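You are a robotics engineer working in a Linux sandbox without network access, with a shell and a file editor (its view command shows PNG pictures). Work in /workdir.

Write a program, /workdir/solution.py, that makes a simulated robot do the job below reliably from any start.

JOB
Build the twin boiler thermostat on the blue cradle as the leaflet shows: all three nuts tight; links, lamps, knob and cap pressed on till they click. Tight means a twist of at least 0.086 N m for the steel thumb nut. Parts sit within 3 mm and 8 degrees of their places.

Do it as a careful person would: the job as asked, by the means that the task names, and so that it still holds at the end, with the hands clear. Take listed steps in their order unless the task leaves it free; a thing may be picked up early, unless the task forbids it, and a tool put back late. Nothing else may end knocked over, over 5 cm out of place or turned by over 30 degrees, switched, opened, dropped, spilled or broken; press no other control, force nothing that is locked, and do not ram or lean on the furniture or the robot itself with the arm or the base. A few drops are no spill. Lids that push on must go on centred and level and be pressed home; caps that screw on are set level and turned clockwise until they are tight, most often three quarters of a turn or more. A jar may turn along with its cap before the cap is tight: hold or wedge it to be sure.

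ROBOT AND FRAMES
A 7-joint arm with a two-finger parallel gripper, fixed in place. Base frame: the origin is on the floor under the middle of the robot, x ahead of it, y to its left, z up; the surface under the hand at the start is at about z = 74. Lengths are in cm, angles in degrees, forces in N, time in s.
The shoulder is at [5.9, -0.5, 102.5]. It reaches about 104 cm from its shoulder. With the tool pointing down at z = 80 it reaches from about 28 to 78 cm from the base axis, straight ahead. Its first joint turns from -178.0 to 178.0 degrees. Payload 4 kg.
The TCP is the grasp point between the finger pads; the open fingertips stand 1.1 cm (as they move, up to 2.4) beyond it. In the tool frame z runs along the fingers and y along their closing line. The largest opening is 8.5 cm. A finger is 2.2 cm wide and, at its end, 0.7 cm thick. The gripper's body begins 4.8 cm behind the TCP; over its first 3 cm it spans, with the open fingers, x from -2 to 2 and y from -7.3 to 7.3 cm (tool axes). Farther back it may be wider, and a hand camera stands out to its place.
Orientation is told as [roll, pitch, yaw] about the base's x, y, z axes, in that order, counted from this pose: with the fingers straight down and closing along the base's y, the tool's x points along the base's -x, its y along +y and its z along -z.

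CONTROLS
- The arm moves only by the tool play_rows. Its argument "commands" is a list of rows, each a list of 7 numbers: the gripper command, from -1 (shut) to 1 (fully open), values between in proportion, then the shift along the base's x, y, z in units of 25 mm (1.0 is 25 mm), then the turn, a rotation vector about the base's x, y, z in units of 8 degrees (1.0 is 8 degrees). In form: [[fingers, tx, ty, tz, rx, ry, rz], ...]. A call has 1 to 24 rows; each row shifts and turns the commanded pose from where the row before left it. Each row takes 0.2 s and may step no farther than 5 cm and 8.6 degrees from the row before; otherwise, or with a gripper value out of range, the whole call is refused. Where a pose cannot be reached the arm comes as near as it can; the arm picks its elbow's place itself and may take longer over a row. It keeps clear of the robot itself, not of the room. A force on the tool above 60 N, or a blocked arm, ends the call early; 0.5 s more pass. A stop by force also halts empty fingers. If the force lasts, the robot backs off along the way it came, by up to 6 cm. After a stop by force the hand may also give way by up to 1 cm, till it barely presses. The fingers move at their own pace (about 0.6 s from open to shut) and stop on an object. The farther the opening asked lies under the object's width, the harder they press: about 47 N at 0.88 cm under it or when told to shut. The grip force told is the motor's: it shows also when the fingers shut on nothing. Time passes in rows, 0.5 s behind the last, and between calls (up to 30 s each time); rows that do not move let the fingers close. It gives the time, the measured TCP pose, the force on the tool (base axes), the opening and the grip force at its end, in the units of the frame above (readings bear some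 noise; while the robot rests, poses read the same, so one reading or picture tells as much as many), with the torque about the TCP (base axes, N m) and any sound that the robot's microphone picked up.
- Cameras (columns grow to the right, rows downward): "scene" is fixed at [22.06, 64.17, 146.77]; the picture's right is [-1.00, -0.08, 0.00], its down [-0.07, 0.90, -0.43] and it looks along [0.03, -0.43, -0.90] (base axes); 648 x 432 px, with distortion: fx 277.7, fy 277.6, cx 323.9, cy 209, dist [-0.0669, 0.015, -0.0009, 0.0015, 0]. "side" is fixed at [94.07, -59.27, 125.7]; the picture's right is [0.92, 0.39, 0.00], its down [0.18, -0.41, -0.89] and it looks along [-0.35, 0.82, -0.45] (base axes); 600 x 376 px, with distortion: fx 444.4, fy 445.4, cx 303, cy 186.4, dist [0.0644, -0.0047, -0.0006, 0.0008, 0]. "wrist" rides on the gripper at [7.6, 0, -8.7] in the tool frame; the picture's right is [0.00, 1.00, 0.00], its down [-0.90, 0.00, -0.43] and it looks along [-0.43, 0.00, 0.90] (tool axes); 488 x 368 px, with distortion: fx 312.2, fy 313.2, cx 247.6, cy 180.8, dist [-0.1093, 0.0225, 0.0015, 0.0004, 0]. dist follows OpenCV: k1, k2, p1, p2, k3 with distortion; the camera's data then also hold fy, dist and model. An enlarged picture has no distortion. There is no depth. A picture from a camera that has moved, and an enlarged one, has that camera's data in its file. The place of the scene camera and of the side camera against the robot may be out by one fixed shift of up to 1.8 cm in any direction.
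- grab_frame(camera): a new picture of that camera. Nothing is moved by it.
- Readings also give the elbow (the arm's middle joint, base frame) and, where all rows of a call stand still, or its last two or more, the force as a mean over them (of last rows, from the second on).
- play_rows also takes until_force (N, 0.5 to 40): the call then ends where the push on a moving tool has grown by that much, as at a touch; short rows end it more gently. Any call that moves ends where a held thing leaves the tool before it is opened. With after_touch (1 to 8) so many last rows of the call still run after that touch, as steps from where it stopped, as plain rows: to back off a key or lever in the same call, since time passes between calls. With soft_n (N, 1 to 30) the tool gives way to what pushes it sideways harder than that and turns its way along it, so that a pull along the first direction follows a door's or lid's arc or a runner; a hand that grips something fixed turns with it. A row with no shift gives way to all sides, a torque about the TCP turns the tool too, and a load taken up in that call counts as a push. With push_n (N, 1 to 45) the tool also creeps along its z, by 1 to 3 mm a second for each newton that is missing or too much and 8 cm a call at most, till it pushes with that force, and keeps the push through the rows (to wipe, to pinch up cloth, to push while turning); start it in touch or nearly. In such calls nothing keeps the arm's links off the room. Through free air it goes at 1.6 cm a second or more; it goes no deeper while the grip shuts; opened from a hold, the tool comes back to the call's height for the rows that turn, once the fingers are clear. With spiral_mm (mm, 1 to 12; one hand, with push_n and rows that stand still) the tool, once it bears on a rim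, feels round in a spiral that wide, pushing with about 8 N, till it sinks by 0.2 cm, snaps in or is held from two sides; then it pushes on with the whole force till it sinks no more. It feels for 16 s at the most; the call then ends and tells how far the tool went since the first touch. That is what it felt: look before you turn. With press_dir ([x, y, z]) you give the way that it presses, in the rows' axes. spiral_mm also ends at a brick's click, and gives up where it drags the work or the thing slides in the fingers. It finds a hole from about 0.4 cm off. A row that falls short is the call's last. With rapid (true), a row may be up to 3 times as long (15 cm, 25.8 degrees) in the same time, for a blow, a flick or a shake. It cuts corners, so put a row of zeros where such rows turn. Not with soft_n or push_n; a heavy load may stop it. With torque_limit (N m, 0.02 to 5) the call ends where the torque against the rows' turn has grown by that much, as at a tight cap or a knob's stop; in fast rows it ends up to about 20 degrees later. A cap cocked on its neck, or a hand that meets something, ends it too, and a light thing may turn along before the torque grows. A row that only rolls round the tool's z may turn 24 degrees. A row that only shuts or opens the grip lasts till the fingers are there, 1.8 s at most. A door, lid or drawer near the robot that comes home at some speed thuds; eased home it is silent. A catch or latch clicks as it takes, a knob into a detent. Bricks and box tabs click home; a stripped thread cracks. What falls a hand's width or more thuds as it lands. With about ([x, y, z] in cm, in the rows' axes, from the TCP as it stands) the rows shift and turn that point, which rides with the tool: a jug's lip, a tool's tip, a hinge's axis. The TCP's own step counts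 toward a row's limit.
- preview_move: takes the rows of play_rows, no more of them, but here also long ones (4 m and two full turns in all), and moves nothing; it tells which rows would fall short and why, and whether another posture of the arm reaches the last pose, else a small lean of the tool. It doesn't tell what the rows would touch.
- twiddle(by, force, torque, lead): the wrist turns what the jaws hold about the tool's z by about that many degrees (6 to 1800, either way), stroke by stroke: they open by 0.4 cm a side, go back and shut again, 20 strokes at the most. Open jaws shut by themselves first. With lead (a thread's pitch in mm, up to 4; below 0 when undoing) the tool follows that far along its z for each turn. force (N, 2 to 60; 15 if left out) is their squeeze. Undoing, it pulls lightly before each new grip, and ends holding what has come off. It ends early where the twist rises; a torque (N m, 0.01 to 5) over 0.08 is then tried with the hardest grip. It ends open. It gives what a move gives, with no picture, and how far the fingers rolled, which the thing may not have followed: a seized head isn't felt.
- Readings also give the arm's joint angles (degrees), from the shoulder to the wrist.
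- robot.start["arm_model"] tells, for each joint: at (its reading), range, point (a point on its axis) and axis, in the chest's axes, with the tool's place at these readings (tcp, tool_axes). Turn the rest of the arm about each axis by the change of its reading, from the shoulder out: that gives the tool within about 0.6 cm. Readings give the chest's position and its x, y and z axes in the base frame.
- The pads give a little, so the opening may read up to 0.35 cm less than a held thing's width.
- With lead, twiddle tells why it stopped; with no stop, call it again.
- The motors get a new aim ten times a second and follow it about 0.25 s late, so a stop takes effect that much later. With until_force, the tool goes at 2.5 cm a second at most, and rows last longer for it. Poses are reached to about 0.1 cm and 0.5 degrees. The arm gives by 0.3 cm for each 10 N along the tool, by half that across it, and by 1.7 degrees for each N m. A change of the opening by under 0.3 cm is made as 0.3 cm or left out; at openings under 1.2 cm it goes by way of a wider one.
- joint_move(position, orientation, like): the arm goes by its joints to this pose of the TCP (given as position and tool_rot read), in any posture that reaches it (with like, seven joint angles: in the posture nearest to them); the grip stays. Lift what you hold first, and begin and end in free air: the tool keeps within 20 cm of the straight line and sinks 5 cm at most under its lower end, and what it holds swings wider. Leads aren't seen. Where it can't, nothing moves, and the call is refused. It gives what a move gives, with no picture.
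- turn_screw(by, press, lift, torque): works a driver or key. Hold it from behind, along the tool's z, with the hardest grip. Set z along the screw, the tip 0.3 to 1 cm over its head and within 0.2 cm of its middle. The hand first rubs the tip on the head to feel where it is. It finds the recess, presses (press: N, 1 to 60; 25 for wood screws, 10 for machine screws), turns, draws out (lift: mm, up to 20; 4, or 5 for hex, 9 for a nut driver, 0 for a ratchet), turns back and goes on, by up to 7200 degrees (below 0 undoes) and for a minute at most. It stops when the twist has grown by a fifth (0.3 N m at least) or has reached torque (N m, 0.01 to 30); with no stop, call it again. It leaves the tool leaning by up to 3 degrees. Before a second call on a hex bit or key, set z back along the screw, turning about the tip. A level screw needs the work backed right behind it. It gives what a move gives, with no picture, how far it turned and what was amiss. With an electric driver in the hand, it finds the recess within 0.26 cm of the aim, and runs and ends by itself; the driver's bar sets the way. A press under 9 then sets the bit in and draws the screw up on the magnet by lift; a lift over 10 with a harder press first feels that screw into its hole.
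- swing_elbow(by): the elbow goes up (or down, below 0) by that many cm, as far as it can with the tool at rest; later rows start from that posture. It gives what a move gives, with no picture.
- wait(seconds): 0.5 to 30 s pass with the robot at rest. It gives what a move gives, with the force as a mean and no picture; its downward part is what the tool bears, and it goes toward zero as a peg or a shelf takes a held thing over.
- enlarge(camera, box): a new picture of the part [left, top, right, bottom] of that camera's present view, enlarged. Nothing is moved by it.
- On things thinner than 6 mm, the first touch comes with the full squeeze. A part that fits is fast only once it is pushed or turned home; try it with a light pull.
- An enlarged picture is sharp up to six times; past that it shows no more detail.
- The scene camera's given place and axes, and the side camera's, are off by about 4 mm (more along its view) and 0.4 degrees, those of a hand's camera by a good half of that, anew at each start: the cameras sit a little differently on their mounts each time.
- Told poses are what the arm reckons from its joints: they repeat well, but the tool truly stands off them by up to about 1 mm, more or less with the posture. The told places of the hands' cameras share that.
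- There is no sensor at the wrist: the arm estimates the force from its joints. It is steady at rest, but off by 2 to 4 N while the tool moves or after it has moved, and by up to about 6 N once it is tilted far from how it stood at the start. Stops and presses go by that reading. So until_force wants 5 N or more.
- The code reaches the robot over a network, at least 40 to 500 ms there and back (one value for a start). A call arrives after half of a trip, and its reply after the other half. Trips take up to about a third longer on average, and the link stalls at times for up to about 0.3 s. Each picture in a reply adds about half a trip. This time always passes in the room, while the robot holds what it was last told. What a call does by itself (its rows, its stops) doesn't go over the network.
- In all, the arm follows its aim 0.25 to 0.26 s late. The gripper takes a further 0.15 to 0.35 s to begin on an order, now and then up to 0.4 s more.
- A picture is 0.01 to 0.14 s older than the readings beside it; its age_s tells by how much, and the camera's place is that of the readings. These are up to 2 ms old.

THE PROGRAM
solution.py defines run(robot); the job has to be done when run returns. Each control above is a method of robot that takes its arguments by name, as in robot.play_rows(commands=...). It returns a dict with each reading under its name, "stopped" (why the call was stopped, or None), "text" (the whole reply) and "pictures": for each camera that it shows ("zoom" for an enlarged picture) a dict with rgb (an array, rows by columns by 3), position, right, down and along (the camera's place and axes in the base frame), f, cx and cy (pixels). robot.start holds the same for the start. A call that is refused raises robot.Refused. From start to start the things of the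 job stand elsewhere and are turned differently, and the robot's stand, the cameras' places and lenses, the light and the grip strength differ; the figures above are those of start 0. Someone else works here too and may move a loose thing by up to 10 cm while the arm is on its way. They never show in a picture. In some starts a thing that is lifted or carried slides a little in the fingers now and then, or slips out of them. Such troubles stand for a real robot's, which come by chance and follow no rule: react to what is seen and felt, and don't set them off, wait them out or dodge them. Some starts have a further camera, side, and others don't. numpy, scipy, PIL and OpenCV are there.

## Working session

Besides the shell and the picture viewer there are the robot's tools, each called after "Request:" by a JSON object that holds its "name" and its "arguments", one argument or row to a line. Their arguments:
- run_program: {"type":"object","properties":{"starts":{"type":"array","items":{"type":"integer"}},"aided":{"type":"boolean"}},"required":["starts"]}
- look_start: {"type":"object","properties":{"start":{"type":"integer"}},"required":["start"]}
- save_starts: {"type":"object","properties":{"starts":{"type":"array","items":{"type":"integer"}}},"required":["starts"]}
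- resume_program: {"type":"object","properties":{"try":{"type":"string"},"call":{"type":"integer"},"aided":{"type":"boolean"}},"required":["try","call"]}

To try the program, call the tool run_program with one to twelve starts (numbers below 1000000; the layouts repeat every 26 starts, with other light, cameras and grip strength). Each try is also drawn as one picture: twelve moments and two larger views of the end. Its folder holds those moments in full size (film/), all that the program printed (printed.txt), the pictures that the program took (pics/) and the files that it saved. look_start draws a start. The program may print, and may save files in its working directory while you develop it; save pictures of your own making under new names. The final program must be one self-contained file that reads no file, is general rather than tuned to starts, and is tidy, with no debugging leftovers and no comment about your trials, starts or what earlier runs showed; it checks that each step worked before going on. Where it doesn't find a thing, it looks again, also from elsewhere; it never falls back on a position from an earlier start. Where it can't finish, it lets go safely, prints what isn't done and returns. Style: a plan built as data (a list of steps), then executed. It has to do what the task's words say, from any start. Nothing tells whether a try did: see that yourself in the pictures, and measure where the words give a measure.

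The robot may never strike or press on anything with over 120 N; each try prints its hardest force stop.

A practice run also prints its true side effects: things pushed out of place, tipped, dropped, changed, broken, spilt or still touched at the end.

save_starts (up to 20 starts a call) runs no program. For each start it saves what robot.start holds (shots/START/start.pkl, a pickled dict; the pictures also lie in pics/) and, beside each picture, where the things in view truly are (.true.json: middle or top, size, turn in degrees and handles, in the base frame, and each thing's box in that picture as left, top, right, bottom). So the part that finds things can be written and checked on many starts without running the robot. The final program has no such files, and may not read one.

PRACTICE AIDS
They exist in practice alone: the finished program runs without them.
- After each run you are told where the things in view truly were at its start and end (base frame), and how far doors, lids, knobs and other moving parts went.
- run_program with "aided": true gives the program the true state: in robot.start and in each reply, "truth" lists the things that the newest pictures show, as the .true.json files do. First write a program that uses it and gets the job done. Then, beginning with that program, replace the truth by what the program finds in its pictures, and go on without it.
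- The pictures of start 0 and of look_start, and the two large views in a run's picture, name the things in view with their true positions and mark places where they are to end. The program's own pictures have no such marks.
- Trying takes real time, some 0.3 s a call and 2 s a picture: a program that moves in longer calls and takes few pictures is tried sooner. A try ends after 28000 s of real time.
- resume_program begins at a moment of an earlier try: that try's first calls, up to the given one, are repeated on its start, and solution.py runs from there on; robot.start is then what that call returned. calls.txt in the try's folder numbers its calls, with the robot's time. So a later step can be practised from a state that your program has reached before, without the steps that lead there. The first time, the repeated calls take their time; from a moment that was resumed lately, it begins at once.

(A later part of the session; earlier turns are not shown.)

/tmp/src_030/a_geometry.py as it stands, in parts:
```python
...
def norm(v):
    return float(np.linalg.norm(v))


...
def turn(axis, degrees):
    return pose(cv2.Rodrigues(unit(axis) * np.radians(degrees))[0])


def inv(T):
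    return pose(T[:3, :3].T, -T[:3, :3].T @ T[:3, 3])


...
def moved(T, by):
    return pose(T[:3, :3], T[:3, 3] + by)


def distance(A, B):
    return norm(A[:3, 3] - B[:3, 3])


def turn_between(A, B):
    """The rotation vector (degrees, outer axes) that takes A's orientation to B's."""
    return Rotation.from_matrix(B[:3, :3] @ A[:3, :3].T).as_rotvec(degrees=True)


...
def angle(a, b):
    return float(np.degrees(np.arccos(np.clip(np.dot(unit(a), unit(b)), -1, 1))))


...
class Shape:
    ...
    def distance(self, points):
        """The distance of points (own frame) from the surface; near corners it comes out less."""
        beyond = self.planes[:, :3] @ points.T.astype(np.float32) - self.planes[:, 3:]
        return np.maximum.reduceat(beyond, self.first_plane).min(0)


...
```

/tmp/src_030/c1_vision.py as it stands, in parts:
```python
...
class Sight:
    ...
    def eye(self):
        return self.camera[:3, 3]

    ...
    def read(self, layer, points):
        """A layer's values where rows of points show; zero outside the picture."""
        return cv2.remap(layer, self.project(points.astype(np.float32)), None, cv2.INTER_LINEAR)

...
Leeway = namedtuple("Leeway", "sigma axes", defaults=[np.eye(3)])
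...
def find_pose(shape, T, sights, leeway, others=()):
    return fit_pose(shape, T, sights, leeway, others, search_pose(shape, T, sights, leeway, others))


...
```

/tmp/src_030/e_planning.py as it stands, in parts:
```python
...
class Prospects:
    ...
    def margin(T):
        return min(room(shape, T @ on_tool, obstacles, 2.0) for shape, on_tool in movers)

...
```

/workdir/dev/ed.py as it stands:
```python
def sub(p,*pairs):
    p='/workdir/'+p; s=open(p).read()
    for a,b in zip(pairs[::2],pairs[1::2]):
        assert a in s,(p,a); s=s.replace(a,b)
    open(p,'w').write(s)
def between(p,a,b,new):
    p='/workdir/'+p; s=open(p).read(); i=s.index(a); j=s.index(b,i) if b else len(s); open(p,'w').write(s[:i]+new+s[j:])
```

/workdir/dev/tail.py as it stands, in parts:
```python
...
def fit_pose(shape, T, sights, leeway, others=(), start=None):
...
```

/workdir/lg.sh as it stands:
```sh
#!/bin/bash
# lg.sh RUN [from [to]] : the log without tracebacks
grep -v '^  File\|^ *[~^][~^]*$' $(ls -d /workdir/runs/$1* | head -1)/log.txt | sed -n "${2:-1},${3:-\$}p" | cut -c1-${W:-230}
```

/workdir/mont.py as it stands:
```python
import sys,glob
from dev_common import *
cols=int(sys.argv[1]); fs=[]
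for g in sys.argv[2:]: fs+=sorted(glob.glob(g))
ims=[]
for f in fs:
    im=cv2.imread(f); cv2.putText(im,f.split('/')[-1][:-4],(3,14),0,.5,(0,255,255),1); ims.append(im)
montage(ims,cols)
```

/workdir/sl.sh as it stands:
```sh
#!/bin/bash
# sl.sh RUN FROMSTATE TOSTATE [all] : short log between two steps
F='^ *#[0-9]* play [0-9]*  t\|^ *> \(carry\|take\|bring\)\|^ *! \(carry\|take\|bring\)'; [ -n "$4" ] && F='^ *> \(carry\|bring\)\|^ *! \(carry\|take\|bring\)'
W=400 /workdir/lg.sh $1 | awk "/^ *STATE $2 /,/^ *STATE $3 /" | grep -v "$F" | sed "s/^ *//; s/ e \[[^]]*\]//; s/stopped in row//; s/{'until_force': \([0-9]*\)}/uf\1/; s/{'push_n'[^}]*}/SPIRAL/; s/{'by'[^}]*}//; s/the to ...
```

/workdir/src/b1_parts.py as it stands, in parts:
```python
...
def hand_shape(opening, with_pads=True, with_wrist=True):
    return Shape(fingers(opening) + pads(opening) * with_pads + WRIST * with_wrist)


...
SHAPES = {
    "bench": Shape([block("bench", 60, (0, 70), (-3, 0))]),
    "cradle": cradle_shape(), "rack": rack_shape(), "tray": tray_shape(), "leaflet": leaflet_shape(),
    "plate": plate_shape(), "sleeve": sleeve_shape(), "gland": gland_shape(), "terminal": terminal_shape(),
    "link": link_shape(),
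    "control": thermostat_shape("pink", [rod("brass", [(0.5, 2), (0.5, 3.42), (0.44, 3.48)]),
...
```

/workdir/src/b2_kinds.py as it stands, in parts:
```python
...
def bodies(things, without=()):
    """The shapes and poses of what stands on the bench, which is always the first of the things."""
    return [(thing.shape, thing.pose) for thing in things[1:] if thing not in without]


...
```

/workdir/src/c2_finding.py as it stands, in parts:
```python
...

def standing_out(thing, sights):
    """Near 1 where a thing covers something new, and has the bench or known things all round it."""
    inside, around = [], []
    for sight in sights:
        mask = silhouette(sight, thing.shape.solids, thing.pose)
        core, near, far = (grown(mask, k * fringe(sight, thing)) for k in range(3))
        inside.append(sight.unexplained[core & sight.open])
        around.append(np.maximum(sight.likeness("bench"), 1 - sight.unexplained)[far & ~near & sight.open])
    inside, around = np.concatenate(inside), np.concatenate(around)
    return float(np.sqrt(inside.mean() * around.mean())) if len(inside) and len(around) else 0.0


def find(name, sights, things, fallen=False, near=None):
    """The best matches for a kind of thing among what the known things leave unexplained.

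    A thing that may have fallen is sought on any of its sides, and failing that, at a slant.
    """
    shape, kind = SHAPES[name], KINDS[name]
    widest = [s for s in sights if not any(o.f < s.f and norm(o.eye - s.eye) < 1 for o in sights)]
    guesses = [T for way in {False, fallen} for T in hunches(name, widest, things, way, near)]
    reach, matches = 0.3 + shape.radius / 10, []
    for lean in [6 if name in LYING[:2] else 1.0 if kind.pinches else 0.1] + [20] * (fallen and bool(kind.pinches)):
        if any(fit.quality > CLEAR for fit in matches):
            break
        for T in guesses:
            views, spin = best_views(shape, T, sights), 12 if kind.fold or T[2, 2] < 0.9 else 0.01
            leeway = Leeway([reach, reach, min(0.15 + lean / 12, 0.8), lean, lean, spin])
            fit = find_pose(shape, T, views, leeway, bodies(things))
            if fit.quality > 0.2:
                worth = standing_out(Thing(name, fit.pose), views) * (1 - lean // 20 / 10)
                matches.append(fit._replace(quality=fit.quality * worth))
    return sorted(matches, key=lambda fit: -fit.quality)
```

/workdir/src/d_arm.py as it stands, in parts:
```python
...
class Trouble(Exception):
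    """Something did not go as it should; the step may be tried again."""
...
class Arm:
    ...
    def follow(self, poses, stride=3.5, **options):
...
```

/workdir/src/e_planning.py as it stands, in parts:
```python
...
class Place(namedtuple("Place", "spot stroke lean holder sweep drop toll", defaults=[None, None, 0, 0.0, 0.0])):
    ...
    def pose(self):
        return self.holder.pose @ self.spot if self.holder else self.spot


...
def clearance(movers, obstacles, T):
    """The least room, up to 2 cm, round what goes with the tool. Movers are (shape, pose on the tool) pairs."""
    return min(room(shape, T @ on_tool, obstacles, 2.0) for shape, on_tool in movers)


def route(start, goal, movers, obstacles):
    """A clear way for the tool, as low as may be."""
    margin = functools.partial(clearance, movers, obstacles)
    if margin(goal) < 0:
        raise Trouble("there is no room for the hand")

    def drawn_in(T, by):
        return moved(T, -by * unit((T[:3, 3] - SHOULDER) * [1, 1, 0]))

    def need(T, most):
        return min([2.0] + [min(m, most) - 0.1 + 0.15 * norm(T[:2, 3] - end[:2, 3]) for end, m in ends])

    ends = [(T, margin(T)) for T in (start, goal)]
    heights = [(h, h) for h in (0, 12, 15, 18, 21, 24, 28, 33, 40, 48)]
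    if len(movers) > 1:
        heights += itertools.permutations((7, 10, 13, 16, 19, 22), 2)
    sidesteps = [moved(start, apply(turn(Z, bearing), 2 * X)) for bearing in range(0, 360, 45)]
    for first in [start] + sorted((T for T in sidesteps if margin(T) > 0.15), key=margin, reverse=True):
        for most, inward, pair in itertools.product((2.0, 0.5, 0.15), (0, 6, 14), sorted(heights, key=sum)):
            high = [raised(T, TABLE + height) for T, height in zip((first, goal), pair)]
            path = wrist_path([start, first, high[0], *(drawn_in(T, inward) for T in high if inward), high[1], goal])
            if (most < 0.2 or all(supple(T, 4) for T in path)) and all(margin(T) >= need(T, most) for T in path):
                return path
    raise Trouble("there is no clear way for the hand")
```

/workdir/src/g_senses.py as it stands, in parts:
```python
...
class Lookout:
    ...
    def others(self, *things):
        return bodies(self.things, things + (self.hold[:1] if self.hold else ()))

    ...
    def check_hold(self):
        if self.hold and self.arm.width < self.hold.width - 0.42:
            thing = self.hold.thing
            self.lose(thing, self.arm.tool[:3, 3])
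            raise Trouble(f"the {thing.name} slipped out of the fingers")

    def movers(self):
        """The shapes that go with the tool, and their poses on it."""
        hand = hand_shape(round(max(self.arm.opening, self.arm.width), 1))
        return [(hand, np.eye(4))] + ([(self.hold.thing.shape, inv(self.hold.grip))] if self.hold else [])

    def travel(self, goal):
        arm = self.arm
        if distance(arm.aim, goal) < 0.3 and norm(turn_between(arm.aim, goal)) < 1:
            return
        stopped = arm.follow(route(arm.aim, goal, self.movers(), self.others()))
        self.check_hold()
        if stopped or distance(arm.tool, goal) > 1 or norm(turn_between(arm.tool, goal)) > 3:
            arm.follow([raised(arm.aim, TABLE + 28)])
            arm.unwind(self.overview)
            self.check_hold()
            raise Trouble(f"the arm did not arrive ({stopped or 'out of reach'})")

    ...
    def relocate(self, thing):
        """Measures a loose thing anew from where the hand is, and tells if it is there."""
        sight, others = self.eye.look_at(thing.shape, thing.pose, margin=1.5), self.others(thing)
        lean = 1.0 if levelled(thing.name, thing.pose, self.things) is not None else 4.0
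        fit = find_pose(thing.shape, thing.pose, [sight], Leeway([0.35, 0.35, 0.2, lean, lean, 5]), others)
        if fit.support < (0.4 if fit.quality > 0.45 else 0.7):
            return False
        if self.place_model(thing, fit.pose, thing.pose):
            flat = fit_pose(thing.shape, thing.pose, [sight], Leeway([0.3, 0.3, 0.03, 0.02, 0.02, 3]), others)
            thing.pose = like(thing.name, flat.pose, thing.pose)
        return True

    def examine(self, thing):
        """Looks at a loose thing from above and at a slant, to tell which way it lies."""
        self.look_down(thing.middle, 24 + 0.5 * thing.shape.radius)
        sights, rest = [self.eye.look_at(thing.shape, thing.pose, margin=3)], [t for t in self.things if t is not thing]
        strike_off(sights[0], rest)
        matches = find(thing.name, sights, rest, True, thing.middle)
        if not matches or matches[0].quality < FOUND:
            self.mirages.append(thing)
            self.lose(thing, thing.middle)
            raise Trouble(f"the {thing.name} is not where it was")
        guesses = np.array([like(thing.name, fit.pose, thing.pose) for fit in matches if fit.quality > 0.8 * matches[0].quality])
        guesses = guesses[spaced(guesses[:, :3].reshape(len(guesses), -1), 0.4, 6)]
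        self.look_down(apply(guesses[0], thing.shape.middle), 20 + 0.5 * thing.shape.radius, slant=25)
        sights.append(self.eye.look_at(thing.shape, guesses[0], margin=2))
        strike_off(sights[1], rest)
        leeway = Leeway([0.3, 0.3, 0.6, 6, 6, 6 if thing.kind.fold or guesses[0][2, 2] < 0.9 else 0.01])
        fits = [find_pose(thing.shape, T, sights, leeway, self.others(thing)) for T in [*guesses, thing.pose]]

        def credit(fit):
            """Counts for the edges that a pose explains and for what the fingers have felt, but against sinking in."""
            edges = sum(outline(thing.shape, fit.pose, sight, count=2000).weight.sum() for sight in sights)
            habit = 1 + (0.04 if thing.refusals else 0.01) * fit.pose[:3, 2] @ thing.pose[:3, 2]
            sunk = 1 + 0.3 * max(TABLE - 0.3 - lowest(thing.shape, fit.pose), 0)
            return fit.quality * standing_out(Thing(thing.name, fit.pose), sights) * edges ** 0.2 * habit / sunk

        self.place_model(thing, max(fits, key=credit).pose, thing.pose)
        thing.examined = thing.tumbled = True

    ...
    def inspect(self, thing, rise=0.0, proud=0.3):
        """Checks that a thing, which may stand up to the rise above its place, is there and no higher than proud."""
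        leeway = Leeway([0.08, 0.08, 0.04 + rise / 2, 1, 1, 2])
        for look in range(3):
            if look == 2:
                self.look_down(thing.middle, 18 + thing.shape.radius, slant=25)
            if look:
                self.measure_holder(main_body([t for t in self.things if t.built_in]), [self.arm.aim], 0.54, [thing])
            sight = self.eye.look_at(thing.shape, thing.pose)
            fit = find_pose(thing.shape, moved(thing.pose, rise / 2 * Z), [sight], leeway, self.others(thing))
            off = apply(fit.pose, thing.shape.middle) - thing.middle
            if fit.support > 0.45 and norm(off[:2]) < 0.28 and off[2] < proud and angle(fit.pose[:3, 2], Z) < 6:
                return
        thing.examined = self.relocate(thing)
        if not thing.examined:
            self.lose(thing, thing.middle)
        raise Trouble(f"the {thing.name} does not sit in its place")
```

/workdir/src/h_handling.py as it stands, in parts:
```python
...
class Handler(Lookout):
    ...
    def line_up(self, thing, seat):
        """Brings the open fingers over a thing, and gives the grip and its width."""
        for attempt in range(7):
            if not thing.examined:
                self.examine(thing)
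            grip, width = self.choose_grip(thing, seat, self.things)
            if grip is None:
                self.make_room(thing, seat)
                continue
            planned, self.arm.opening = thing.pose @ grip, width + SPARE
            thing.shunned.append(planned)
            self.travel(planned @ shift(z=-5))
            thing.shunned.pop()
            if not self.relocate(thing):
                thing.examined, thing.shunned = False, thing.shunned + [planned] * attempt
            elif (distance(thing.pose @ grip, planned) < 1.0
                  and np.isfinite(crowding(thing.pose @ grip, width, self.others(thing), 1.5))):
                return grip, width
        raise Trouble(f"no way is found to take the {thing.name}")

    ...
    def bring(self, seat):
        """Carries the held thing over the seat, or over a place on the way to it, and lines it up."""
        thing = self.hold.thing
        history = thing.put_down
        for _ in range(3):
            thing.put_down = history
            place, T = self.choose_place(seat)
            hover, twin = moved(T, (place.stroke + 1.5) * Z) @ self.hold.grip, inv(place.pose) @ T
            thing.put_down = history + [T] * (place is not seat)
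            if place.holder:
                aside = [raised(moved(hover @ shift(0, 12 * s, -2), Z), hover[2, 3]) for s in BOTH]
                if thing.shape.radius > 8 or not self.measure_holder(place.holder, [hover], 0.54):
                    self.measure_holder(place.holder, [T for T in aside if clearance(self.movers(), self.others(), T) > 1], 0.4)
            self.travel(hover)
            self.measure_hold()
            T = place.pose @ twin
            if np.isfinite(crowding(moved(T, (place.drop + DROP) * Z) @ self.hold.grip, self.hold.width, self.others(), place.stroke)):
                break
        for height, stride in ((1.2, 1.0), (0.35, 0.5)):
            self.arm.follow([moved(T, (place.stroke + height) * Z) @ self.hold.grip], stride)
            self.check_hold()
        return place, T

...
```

```bash
cd /workdir && cat dev/sim.py; cd runs/035_start34 && python3 ../../mont.py 4 f022.jpg f034.jpg f035.jpg f047.jpg f048.jpg f055.jpg f060.jpg f066.jpg 2>&1 | tail -1; ls v.png ../../v.png
```

```text
"""Kinematic dry run of the whole plan on a stored layout: python3 -m dev.sim N.. [from=K to=K]"""
from dev.sv import *
OPT=dict(a.split('=') for a in sys.argv[1:] if '=' in a)
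class Fake:
    Refused=RuntimeError
    def __init__(s):
        s.start=pickle.load(open('/workdir/shots/2/start.pkl','rb')); s.T=tool_pose(s.start); s.w=8.5; s.t=0; s.notes=[]; s.stop=0; s.start['joint angles']=[0]*7
    def reply(s):
        return dict(position=s.T[:3,3].copy(),tool_rot=Rotation.from_matrix((s.T@inv(DOWN))[:3,:3]).as_euler('xyz',degrees=True),width=s.w,stopped=None,text='snap two sides rose to the torque',wrist_force=[0,0,0],t=s.t,**{'joint angles':[0]*7})
    def play_rows(s,commands,**k):
        b=s.b
        for r in commands:
            r=np.array(r); s.T=moved(spun(s.T,8*r[4:],s.T[:3,3]),2.5*r[1:4]); w=(r[0]+1)*4.25; s.t+=.2
            s.w=max(w,s.stop)
            span,a=posture(s.T)
            if span>73.3 or span<28 or a[3]>117 or abs(a[4])>172 or abs(a[2])>160: s.notes.append('LIMIT %.1f %s'%(span,a.round()))
            m=min([gap((hand_shape(round(s.w,1)),s.T),o,.1) for o in b.others()]+[lowest(hand_shape(round(s.w,1)),s.T)-TABLE]) if not s.quiet else 1
            if m<-.12: s.notes.append('HIT %.2f %s at %s'%(m,[t.name for t in b.things[1:] if gap((hand_shape(round(s.w,1)),s.T),(t.shape,t.pose))<-.1],s.T[:3,3].round()))
        return s.reply()
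    def joint_move(s,**k): return s.reply()
    twiddle=joint_move
class Dry(Builder):
    def note(s,*a): s.arm.robot.notes.append(' '.join(map(str,a)))
    def survey(s,aside=0): pass
    def line_up(s,t,seat): g,w=Builder.line_up(s,t,seat); s.arm.robot.stop=w; return g,w
    def let_go(s,T): s.arm.robot.stop=0; Builder.let_go(s,T)
    def relocate(s,t): return True
    def examine(s,t): s.look_down(t.middle,24+.5*t.shape.radius); t.examined=True
    def measure_hold(s): pass
    def measure_holder(s,h,L,least): return [s.travel(T) for T in L]
    def inspect(s,t,*a): pass
    def insert(s,T,stroke,proud): s.arm.follow([T@s.hold.grip]); s.arm.clicked=True
    def take(s,t,seat):
        s.arm.robot.quiet=False; Builder.take(s,t,seat); s.note('%s(w%.1f t%.0f)'%('take' if t.name==s.part else 'MOVE '+t.name,s.hold.width,angle(s.arm.tool[:3,2],-Z)))
    def drag(s,t):
        at=t.middle; P=t.pose; t0=time.time(); s.arm.drag=lambda by:(setattr(s.arm.robot,'quiet',True),s.arm.follow([M@moved(s.arm.aim,-1.2*Z) for M in by]),s.arm.follow([moved(s.arm.aim,3*Z)]),by[-1])[-1]; s.arm.shove=lambda tool,M:(s.note('PUSH'),M)[-1]
        Builder.drag(s,t); s.arm.robot.quiet=False; s.note('DRAG',t.name,at.round(),(t.middle-at).round(),'r%.0f t%.0f %.0fs'%(turn_between(P,t.pose)[2],angle(s.arm.tool[:3,2],-Z),time.time()-t0))
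def setup(n):
    r=Fake(); r.quiet=False; b=r.b=Dry(r); b.things=[Thing(*x) for x in pickle.load(open(f'/workdir/dev/lay/{n}.pkl','rb'))]
    for t in b.things: t.examined=t.pose[2,2]>.9
    return r,b
def play(r,b,ks):
    out=[]
    for k in ks:
        step=PLAN[k]; b.part=step.part; r.notes=[]; t=time.time(); ok=False
        for attempt in range(3):
            try: b.do(step,attempt); ok=True; break
            except Trouble as e: r.notes.append('TROUBLE '+str(e))
        N=[x for i,x in enumerate(r.notes) if not i or x[:4]!=r.notes[i-1][:4] or x[:4] in('take','MOVE','DRAG')]
        if len(N)>1 or not ok or time.time()-t>20 or 'all' in OPT: out.append('%s: %s%s'%(step.label,' '.join(N),' [%.0fs]'%(time.time()-t) if time.time()-t>20 else ''))
        if not ok: out.append('FAILED'); pickle.dump(([(t.name,t.pose,t.built_in) for t in b.things],k),open('/tmp/fail.pkl','wb')); break
    return out
if __name__=='__main__':
    for n in [int(a) for a in sys.argv[1:] if '=' not in a]:
        r,b=setup(n); t=time.time(); out=play(r,b,range(int(OPT.get('to',20))))
        print('==',n,'%.0fs'%(time.time()-t),' | '.join(out),flush=True)
../../v.pngls: cannot access 'v.png': No such file or directory
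```

```bash
cd /workdir && python3 mont.py 4 runs/035_start34/f0{22,35,47,68,89,93,97}.jpg runs/035_start34/f102.jpg
```

```text
(no output)
```

View /workdir/v.png

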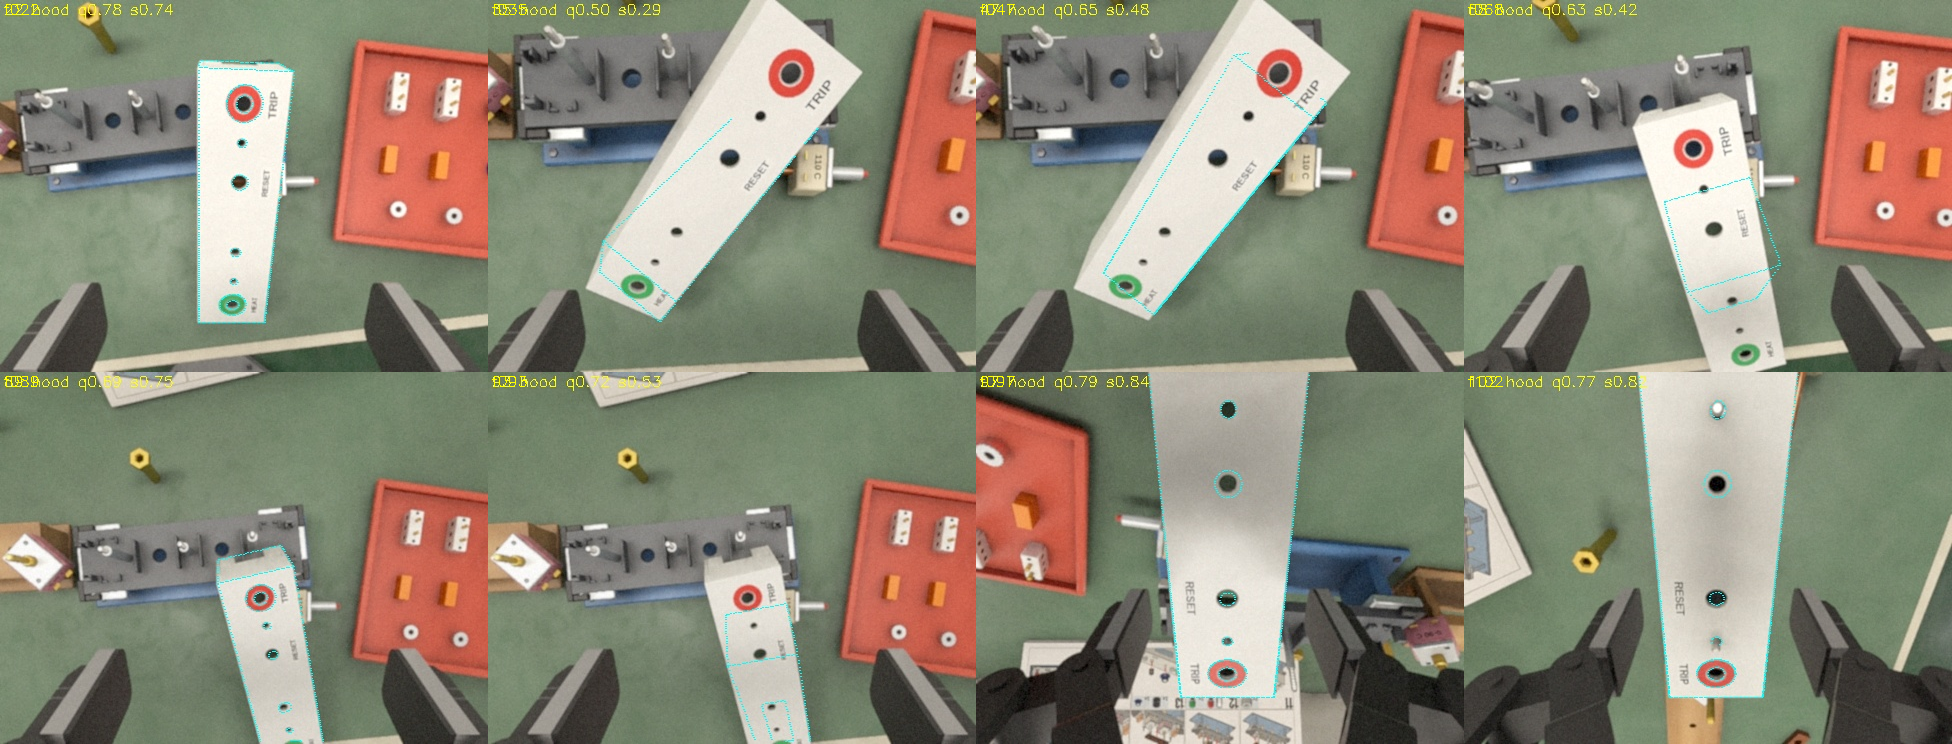

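```bash
cd /workdir && python3 mont.py 3 runs/035_start30/f00{3,5,6}.jpg; W=150 ./lg.sh 035_start30 30 95 | sed 's/^ *//; s/ e \[[^]]*\]//' | grep "^f\|lower\|astray\|sinc"
```

```text
find red lamp (False,) [0.6, 0.57, 0.57] [30.06 76.48 80.62] [0. 0. 1.]
find cap (False,) [0.46] [73.11 10.18 75.5 ] [ 0.01 -0.    1.  ]
find nut (False,) [0.65, 0.64, 0.63] [58.46 20.18 75.  ] [0. 0. 1.]
find nut (False,) [0.64, 0.63] [66.34 12.49 75.09] [0.   0.01 1.  ]
find nut (False,) [0.63, 0.63, 0.63] [62.4  16.36 75.09] [-0.  0.  1.]
f001 sleeve q0.80 s0.86 v0.88 [-0.17 -0.01 -0.02 -0.15 -0.16 -3.18]
f002 sleeve q0.79 s0.85 v0.88 [-0.    0.    0.   -0.   -0.   -0.18]
f003 rack q0.91 s0.84 v0.36 [-0.14  0.02  0.01  0.03 -0.01  0.1 ]
f004 sleeve q0.67 s0.84 v0.93 [ 0.   -0.03 -0.04 -0.12  0.34  0.19]
f005 sleeve q0.67 s0.83 v0.93 [ 0.04 -0.03 -0.12 -0.14  0.3   0.34]
= lower 4.91
= lower 0.33
f006 sleeve q0.64 s0.76 v0.71 [-0.51  0.12 -0.    0.66 -0.03  0.42]
= gone_astray 1.0
f007 rack q0.84 s0.73 v0.36 [-0.36 -0.04  0.    0.02 -0.01  1.05]
f008 sleeve q0.68 s0.76 v0.93 [-0.04  0.17 -0.04 -0.09 -0.92 -0.04]
f009 sleeve q0.69 s0.77 v0.93 [-0.01  0.18 -0.1  -0.03 -1.04 -0.01]
= lower 5.01
= lower 0.37
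f010 sleeve q0.65 s0.77 v0.72 [ 0.03  0.18 -0.01  0.99 -0.16 -0.14]
= gone_astray 0.0
f011 plate q0.85 s0.88 v0.85 [-0.05 -0.07  0.09  0.2  -0.15  0.  ]
```

View /workdir/v.png

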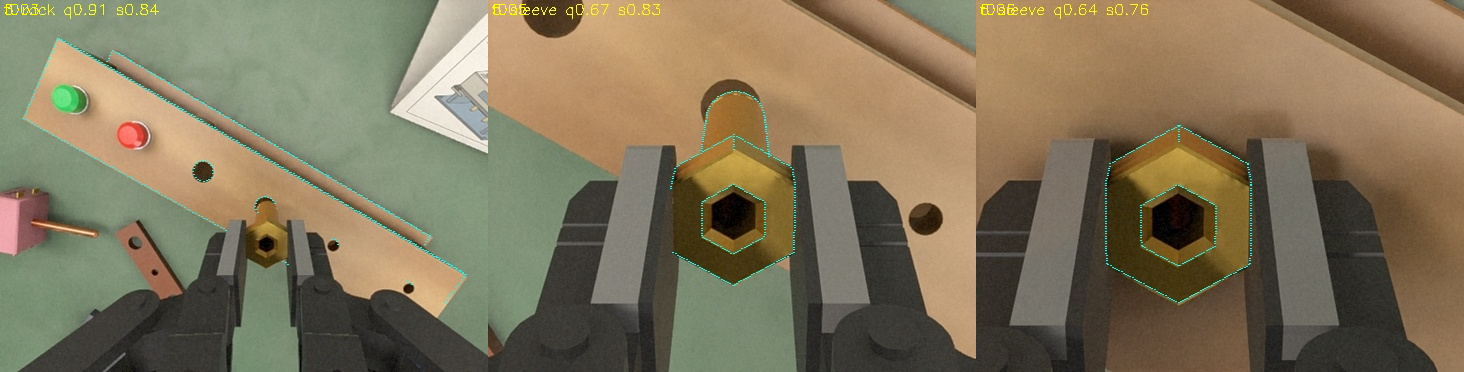

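```bash
cd /workdir && python3 -m dev.exam 'hood|plate' 035_start34 032 > /tmp/before.txt 2>&1 &
cd /workdir && sleep 20 && python3 - <<'E'
exec(open('/workdir/dev/ed.py').read())
sub('src/e_planning.py', '''    if margin(goal) < 0:
        raise Trouble("there is no room for the hand")
''', '')
between('src/g_senses.py', '    def movers(self):', '        self.check_hold()\n        if stopped', '''    def movers(self, opening):
        """The shapes that go with the tool, and their poses on it."""
        if self.hold:
            return [(hand_shape(round(self.arm.width, 1)), np.eye(4)), (self.hold.thing.shape, inv(self.hold.grip))]
        return [(hand_shape(round(opening, 1)), np.eye(4))]

    def room_at(self, T):
        return clearance(self.movers(self.arm.opening), self.others(), T)

    def travel(self, goal):
        arm = self.arm
        if distance(arm.aim, goal) < 0.3 and norm(turn_between(arm.aim, goal)) < 1:
            return
        if self.room_at(goal) < 0:
            raise Trouble("there is no room for the hand")
        stopped = arm.follow(route(arm.aim, goal, self.movers(max(arm.opening, arm.width)), self.others()))
''')
sub('src/h_handling.py', 'clearance(self.movers(), self.others(), T) > 1', 'self.room_at(T) > 1',
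'''            elif (distance(thing.pose @ grip, planned) < 1.0
''', '''            elif (distance(thing.pose @ grip, planned) < 1.0 and norm(turn_between(thing.pose @ grip, planned)) < 30
''')
sub('src/c2_finding.py', '''def standing_out(''', '''def find_either_way(name, T, sights, leeway, others):
    """Finds a thing's pose; the hood's two ends differ in little but colour, so it is tried both ways round."""
    fit = find_pose(SHAPES[name], T, sights, leeway, others)
    if name == "hood":
        turned = fit_pose(SHAPES[name], fit.pose @ turn(Z, 180), sights, leeway, others)
        return turned if turned.quality > fit.quality + 0.015 else fit
    return fit


def standing_out(''',
'''            leeway = Leeway([reach, reach, min(0.15 + lean / 12, 0.8), lean, lean, spin])
            fit = find_pose(shape, T, views, leeway, bodies(things))
''', '''            rise = max(shape.radius / 3 - 2, 0) * (lean // 20)
            leeway = Leeway([reach, reach, min(0.15 + lean / 12, 0.8) + rise, lean, lean, spin])
            fit = find_either_way(name, moved(T, 2 * rise * Z), views, leeway, bodies(things))
''')
sub('src/g_senses.py', 'fit = find_pose(thing.shape, thing.pose, [sight], Leeway([0.35', 'fit = find_either_way(thing.name, thing.pose, [sight], Leeway([0.35',
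'fits = [find_pose(thing.shape, T, sights, leeway, self.others(thing))', 'fits = [find_either_way(thing.name, T, sights, leeway, self.others(thing))',
'fit = find_pose(thing.shape, moved(thing.pose, rise / 2 * Z), [sight], leeway, self.others(thing))', 'fit = find_either_way(thing.name, moved(thing.pose, rise / 2 * Z), [sight], leeway, self.others(thing))',
'and off[2] < proud and angle(fit.pose[:3, 2], Z) < 6:', 'and off[2] < proud and angle(fit.pose[:3, 2], Z) < 6 and fit.pose[:3, 0] @ thing.pose[:3, 0] > 0:')
E
python3 -m dev.exam 'hood|plate' 035_start34 032 > /tmp/after.txt 2>&1; wait; paste -d'\n' /tmp/before.txt /tmp/after.txt | sed 's/was \[[^]]*\]//'
```

```text
035_start34 f010 hood  now [0. 0. 1.] [0. 0.] z 74.00
035_start34 f010 hood  now [0. 0. 1.] [0. 0.] z 74.00
035_start34 f022 hood  now [0.49 0.07 0.87] [-0.35 -0.34] z 74.09
035_start34 f022 hood  now [0.49 0.07 0.87] [-0.35 -0.34] z 74.09
035_start34 f035 hood  now [-0.03 -1.    0.01] [-0.05  1.  ] z 74.41
035_start34 f035 hood  now [0.45 0.33 0.83] [-0.39 -0.39] z 74.17
035_start34 f054 hood  now [ 0.05  1.   -0.02] [-0.75  0.66] z 73.60
035_start34 f054 hood  now [ 0.42 -0.01  0.91] [-0.29 -0.3 ] z 74.01
035_start34 f068 hood  now [0.42 0.91 0.02] [ 0.79 -0.62] z 78.12
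035_start34 f068 hood  now [ 0.42 -0.01  0.91] [-0.26 -0.33] z 74.05
035_start34 f083 hood  now [-0.42  0.    0.91] [-0.25 -0.33] z 74.10
035_start34 f083 hood  now [0.41 0.   0.91] [-0.25 -0.33] z 74.10
032_start12 f003 plate  now [0.03 0.07 1.  ] [-0.05 -0.05] z 73.97
032_start12 f003 plate  now [0.03 0.07 1.  ] [-0.05 -0.05] z 73.97
032_start12 f008 plate  now [ 0.24 -0.17 -0.96] [-0.27  0.12] z 69.42
032_start12 f008 plate  now [0.24 0.16 0.96] [ 0.26 -0.12] z 74.09
032_start12 f013 plate  now [0. 0. 1.] [-0.  0.] z 74.00
032_start12 f013 plate  now [0. 0. 1.] [-0.  0.] z 74.00
032_start15 f003 plate  now [0. 0. 1.] [-0.  0.] z 74.00
032_start15 f003 plate  now [0. 0. 1.] [-0.  0.] z 74.00
032_start15 f009 plate  now [-0.  0.  1.] [ 0. -0.] z 74.00
032_start15 f009 plate  now [-0.  0.  1.] [ 0. -0.] z 74.00
032_start6 f003 plate  now [ 0. -0.  1.] [-0.  0.] z 74.00
032_start6 f003 plate  now [ 0. -0.  1.] [-0.  0.] z 74.00
```

```bash
cd /workdir && W=150 ./sl.sh 035_start31 16 17 | grep "DROP\|^find" | head -12; ls runs/035_start31/film | tail -4; python3 mont.py 2 $(ls runs/035_start31/film/* | tail -3) runs/035_start31/pics/$(ls runs/035_start31/pics | grep png | tail -1)
```

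```text
DROP 3 21 [28.45 69.88 88.14]
find green lamp (True,) [0.71, 0.46, 0.3] [28.89 68.98 80.96] [ 1. -0. -0.01]
find green lamp (True,) [0.8, 0.79, 0.79] [29.05 68.77 80.97] [ 1. 0.01 -0.03]
DROP 6 31 [25.82 66.94 87.03]
find green lamp (True,) [0.35, 0.32, 0.3] [26.19 31.29 75.26] [-0. -0. 1.]
find green lamp (True,) []
find green lamp (True,) [0.46, 0.35] [27.36 47.82 74.49] [ 0.87 0.05 -0.5 ]
find green lamp (True,) []
find green lamp (True,) [0.25, 0.25, 0.21] [14.22 43.14 75.29] [-0. -0. 1.]
find green lamp (True,) [0.26, 0.24] [62.54 -5.33 75.2 ] [-0. -0. 1.]
find green lamp (True,) [0.22, 0.19, 0.17] [ 8.93 48.51 75.31] [-0. -0. 1.]
find green lamp (True,) [0.29, 0.28, 0.26] [ 3.65 53.59 75.28] [-0. -0. 1.]
08_497s.png
09_635s.png
10_887s.png
11_1031s.png
```

View /workdir/v.png

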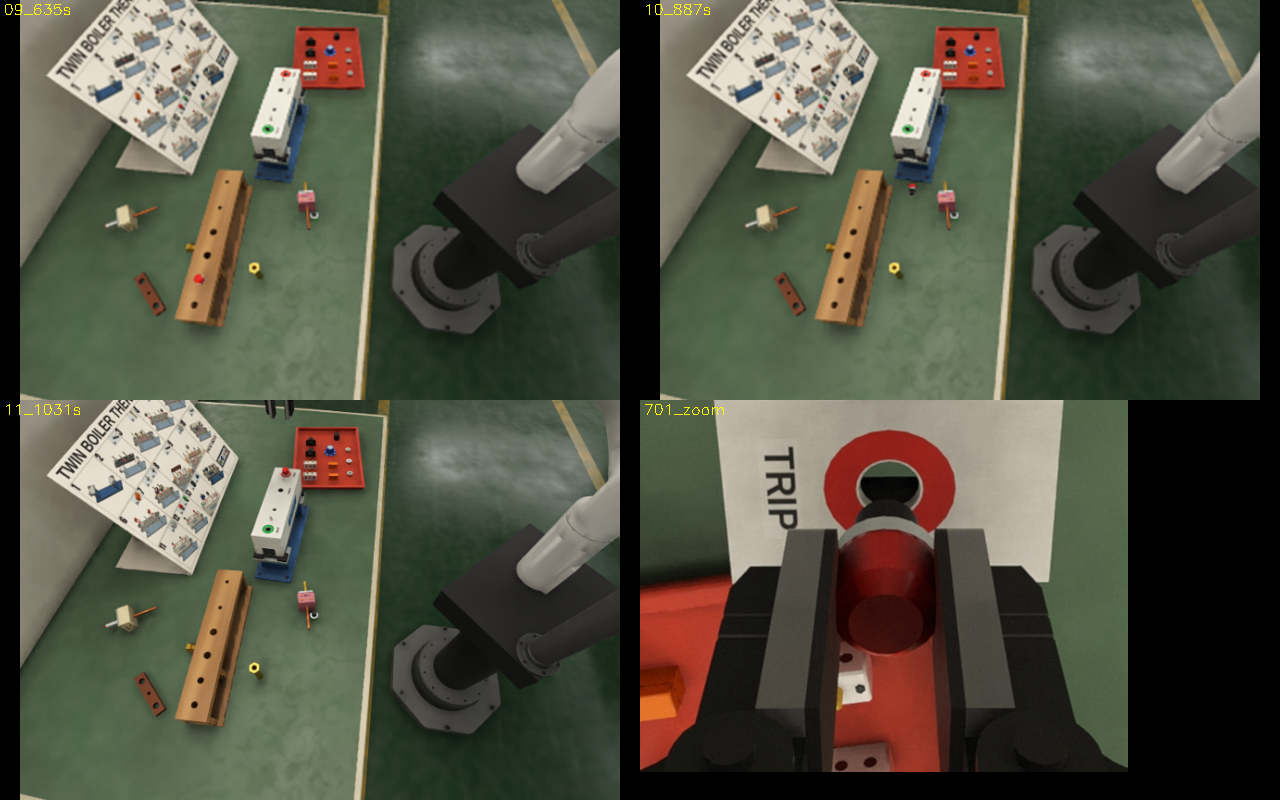

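```bash
cd /workdir && ls runs/035_start31/stock* | tr '\n' ' '; W=150 ./sl.sh 035_start31 16 17 all | sed -n '/DROP 6/,$p' | head -42 | cut -c1-110; sed -n 1,30p dev/dims.py
```

```text
runs/035_start31/stock082.pkl runs/035_start31/stock123.pkl runs/035_start31/stock143.pkl runs/035_start31/stock149.pkl runs/035_start31/stock155.pkl runs/035_start31/stock183.pkl runs/035_start31/stock211.pkl runs/035_start31/stock239.pkl runs/035_start31/stock267.pkl runs/035_start31/stock273.pkl runs/035_start31/stock301.pkl runs/035_start31/stock329.pkl runs/035_start31/stock357.pkl runs/035_start31/stock385.pkl runs/035_start31/stock391.pkl runs/035_start31/stock419.pkl runs/035_start31/stock447.pkl runs/035_start31/stock475.pkl runs/035_start31/stock503.pkl runs/035_start31/stock510.pkl runs/035_start31/stock538.pkl runs/035_start31/stock556.pkl runs/035_start31/stock580.pkl runs/035_start31/stock608.pkl DROP 6 31 [25.82 66.94 87.03]
#135 play 2 t279 [25.8, 66.96, 87.03] F [-0.6, 1.2, 1.2] w 3.05 0.1 j3 -17 
#136 play 2 t281 [25.8, 66.96, 87.03] F [-0.5, 1.2, 1.3] w 0.68 0.1 j3 -17 
#137 play 24 t286 [21.46, 62.35, 85.76] F [-0.7, -0.1, -0.1] w 0.68 0.0 j3 -32 
#138 play 14 t290 [21.57, 56.03, 78.0] F [-0.3, -0.4, -0.4] w 0.68 0.0 j3 -44 
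! do the green lamp slipped out of the fingers
> do green lamp (349s)
> look_round (349s)
#139 play 22 t295 [20.17, 51.11, 100.85] F [-0.8, 0.4, 0.8] w 0.68 0.1 j3 -3 
#140 play 2 t297 [20.16, 51.12, 100.86] F [-0.9, 0.5, 0.8] w 8.53 0.0 j3 -3 
find green lamp (True,) [0.35, 0.32, 0.3] [26.19 31.29 75.26] [-0. -0. 1.]
stock: dropped [] missing []
> examine green lamp (358s)
#144 play 11 t302 [25.47, 30.27, 89.92] F [-2.0, 1.5, 2.7] w 8.53 0.0 j3 2 
find green lamp (True,) []
! examine the green lamp is not where it was
> look_round (361s)
#146 play 6 t305 [24.72, 29.05, 101.22] F [0.3, 1.2, 2.5] w 8.53 0.1 j3 1 
find green lamp (True,) [0.46, 0.35] [27.36 47.82 74.49] [ 0.87 0.05 -0.5 ]
stock: dropped [] missing []
> examine green lamp (365s)
#150 play 9 t309 [26.19, 45.53, 88.65] F [0.0, -2.3, 0.7] w 8.53 0.1 j3 1 
find green lamp (True,) []
! examine the green lamp is not where it was
> look_round (367s)
#152 play 7 t312 [25.29, 43.17, 100.81] F [-1.1, 0.8, 1.7] w 8.53 0.1 j3 0 
find green lamp (True,) [0.25, 0.25, 0.21] [14.22 43.14 75.29] [-0. -0. 1.]
stock: dropped [] missing ['green lamp']
> survey (371s)
#156 play 18 t318 [55.52, 6.94, 107.5] F [-0.7, 0.4, 2.7] w 8.53 0.1 j3 26 
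#160 play 12 t322 [43.14, 33.55, 107.53] F [-0.4, -0.4, 0.1] w 8.53 0.2 j3 12 
#164 play 12 t327 [18.05, 48.5, 107.52] F [0.0, 0.3, 1.8] w 8.53 0.1 j3 -2 
#168 play 9 t330 [18.07, 68.85, 106.61] F [-0.6, 2.5, 1.4] w 8.53 0.1 j3 -4 
#172 play 13 t335 [46.12, 57.24, 106.61] F [-0.2, 2.7, 0.2] w 8.53 0.0 j3 3 
#176 play 13 t339 [67.75, 32.82, 106.58] F [0.1, 1.6, 2.3] w 8.53 0.1 j3 10 
#180 play 13 t344 [75.8, 2.46, 106.61] F [0.8, 1.4, 1.3] w 8.53 0.1 j3 15 
find green lamp (True,) [0.26, 0.24] [62.54 -5.33 75.2 ] [-0. -0. 1.]
stock: dropped [] missing ['green lamp']
! do the green lamp is not to be seen
> do green lamp (404s)
> survey (404s)
#184 play 9 t351 [55.97, 1.8, 107.5] F [0.3, 0.7, 1.3] w 8.53 0.0 j3 18 
from dev.lib import *
import inspect
_src=open('/workdir/src/c1_vision.py').read(); _a=_src.index('def outline('); _b=_src.index('def surface(')
exec(_src[_a:_b].replace('def outline(','def outline2(').replace('return Outline(points, pixels, normals, slopes, weight[edge[k]])','return Outline(points, pixels, normals, slopes, weight[edge[k]]), edge[k], share[seen]'))
def sight_of(d): return Sight(d,d['camera'],[(hand_shape(round(d['width'],1),True,False),d['tool'])],d['cast'])
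def kept(name,*runs,where=lambda d:True):
    out,seen=[],set()
    for r in runs:
        for f in sorted(glob.glob(f'/workdir/runs/{r}/f*.pkl')):
            d=pickle.load(open(f,'rb')); key=(f[:-8],d['rgb'][::40,::40].tobytes())
            d['file']=f[14:-4]
            if d['name']==name and key not in seen and where(d): seen.add(key); out.append(d)
    return out
def refine(build,P,D,fix=(),sig=.1,show=6,cols=3,sigma=(.1,.1,.04,.4,.4,2),start='pose'):
    P=dict(P); P0=dict(P); names=[k for k in P if k not in fix]; n=len(names); S=[sight_of(d) for d in D]
    Ts=[d[start] for d in D]; V=np.zeros((len(D),6)); x=np.zeros(n)
    O=[[(SHAPES[a],b) for a,b in d['others']] for d in D]
    for lv,w in ((1,4),(1,3),(0,4),(0,3),(0,2),(0,2),(0,1.5)):
        sh=build(P); Dv=np.array([(build({**P,k:P[k]+1e-4}).edges[:,:2]-sh.edges[:,:2])/1e-4 for k in names])
        rows=[];res=[];wt=[]
        for i,s in enumerate(S):
            T=stepped(Ts[i],V[i],np.eye(3),apply(Ts[i],sh.middle))[0]; o,e,sr=outline2(sh,T,s,O[i],500)
            if len(o.points)<5: continue
            r,st=s.nearest_edges(o.pixels,o.normals,w,lv); J=np.zeros((len(r),n+6*len(D)))
            J[:,:n]=np.einsum('pij,ij->ip',Dv[:,e,0]*(1-sr)[:,None]+Dv[:,e,1]*sr[:,None],o.slopes@T[:3,:3])
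            J[:,n+6*i:n+6*i+6]=np.c_[o.slopes,np.radians(np.cross(o.points-apply(T,sh.middle),o.slopes))]
            rows.append(J); res.append(r); wt.append(st**2*o.weight*min(1,100/len(r)))
        J=np.vstack(rows); r=np.concatenate(res); wt=np.concatenate(wt); pri=1/np.r_[np.full(n,sig),np.tile(sigma,len(D))]**2
        cur=np.r_[x,V.ravel()]; st=np.zeros(len(cur)); c=max(1,w*2**lv*.45)
        for _ in range(6):
```

```bash
cd /workdir && cat build.sh && ./build.sh "dict(keep=1)" && wc -l src/* solution.py && cat all.sh && ls runs 2>/dev/null | tail -3; ls
```

```text
#!/bin/bash
# ./build.sh            -> final solution.py
# ./build.sh "dict(..)" [extra.py] -> with the dev tail
cd /workdir
cat src/*.py > solution.py
if [ -n "$1" ]; then printf '\n\nDEV = %s\n' "$1" >> solution.py; cat dev/tail.py $2 >> solution.py; fi
python3 -c "import ast;ast.parse(open('solution.py').read())"
   257 src/a_geometry.py
   162 src/b1_parts.py
   150 src/b2_kinds.py
   255 src/c1_vision.py
   201 src/c2_finding.py
   235 src/d_arm.py
   441 src/e_planning.py
    30 src/f_plan.py
   231 src/g_senses.py
   227 src/h_handling.py
   162 src/i_builder.py
  2463 solution.py
  4814 total
#!/bin/bash
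# all.sh N.. : dry runs, two at a time
cd /workdir; echo "$@" | tr ' ' '\n' | OMP_NUM_THREADS=1 xargs -P2 -I{} python3 -m dev.sim {} 2>&1 | grep -v "^  " | cut -c1-${W:-700}
035_start31
035_start32
035_start34
all.sh
build.sh
det.py
dev
dev_common.py
lg.sh
mont.py
pics
plan_t.py
res.sh
runs
shots
sl.sh
solution.py
src
start0
t.py
t1.py
v.png
v2.png
xb.sh
```

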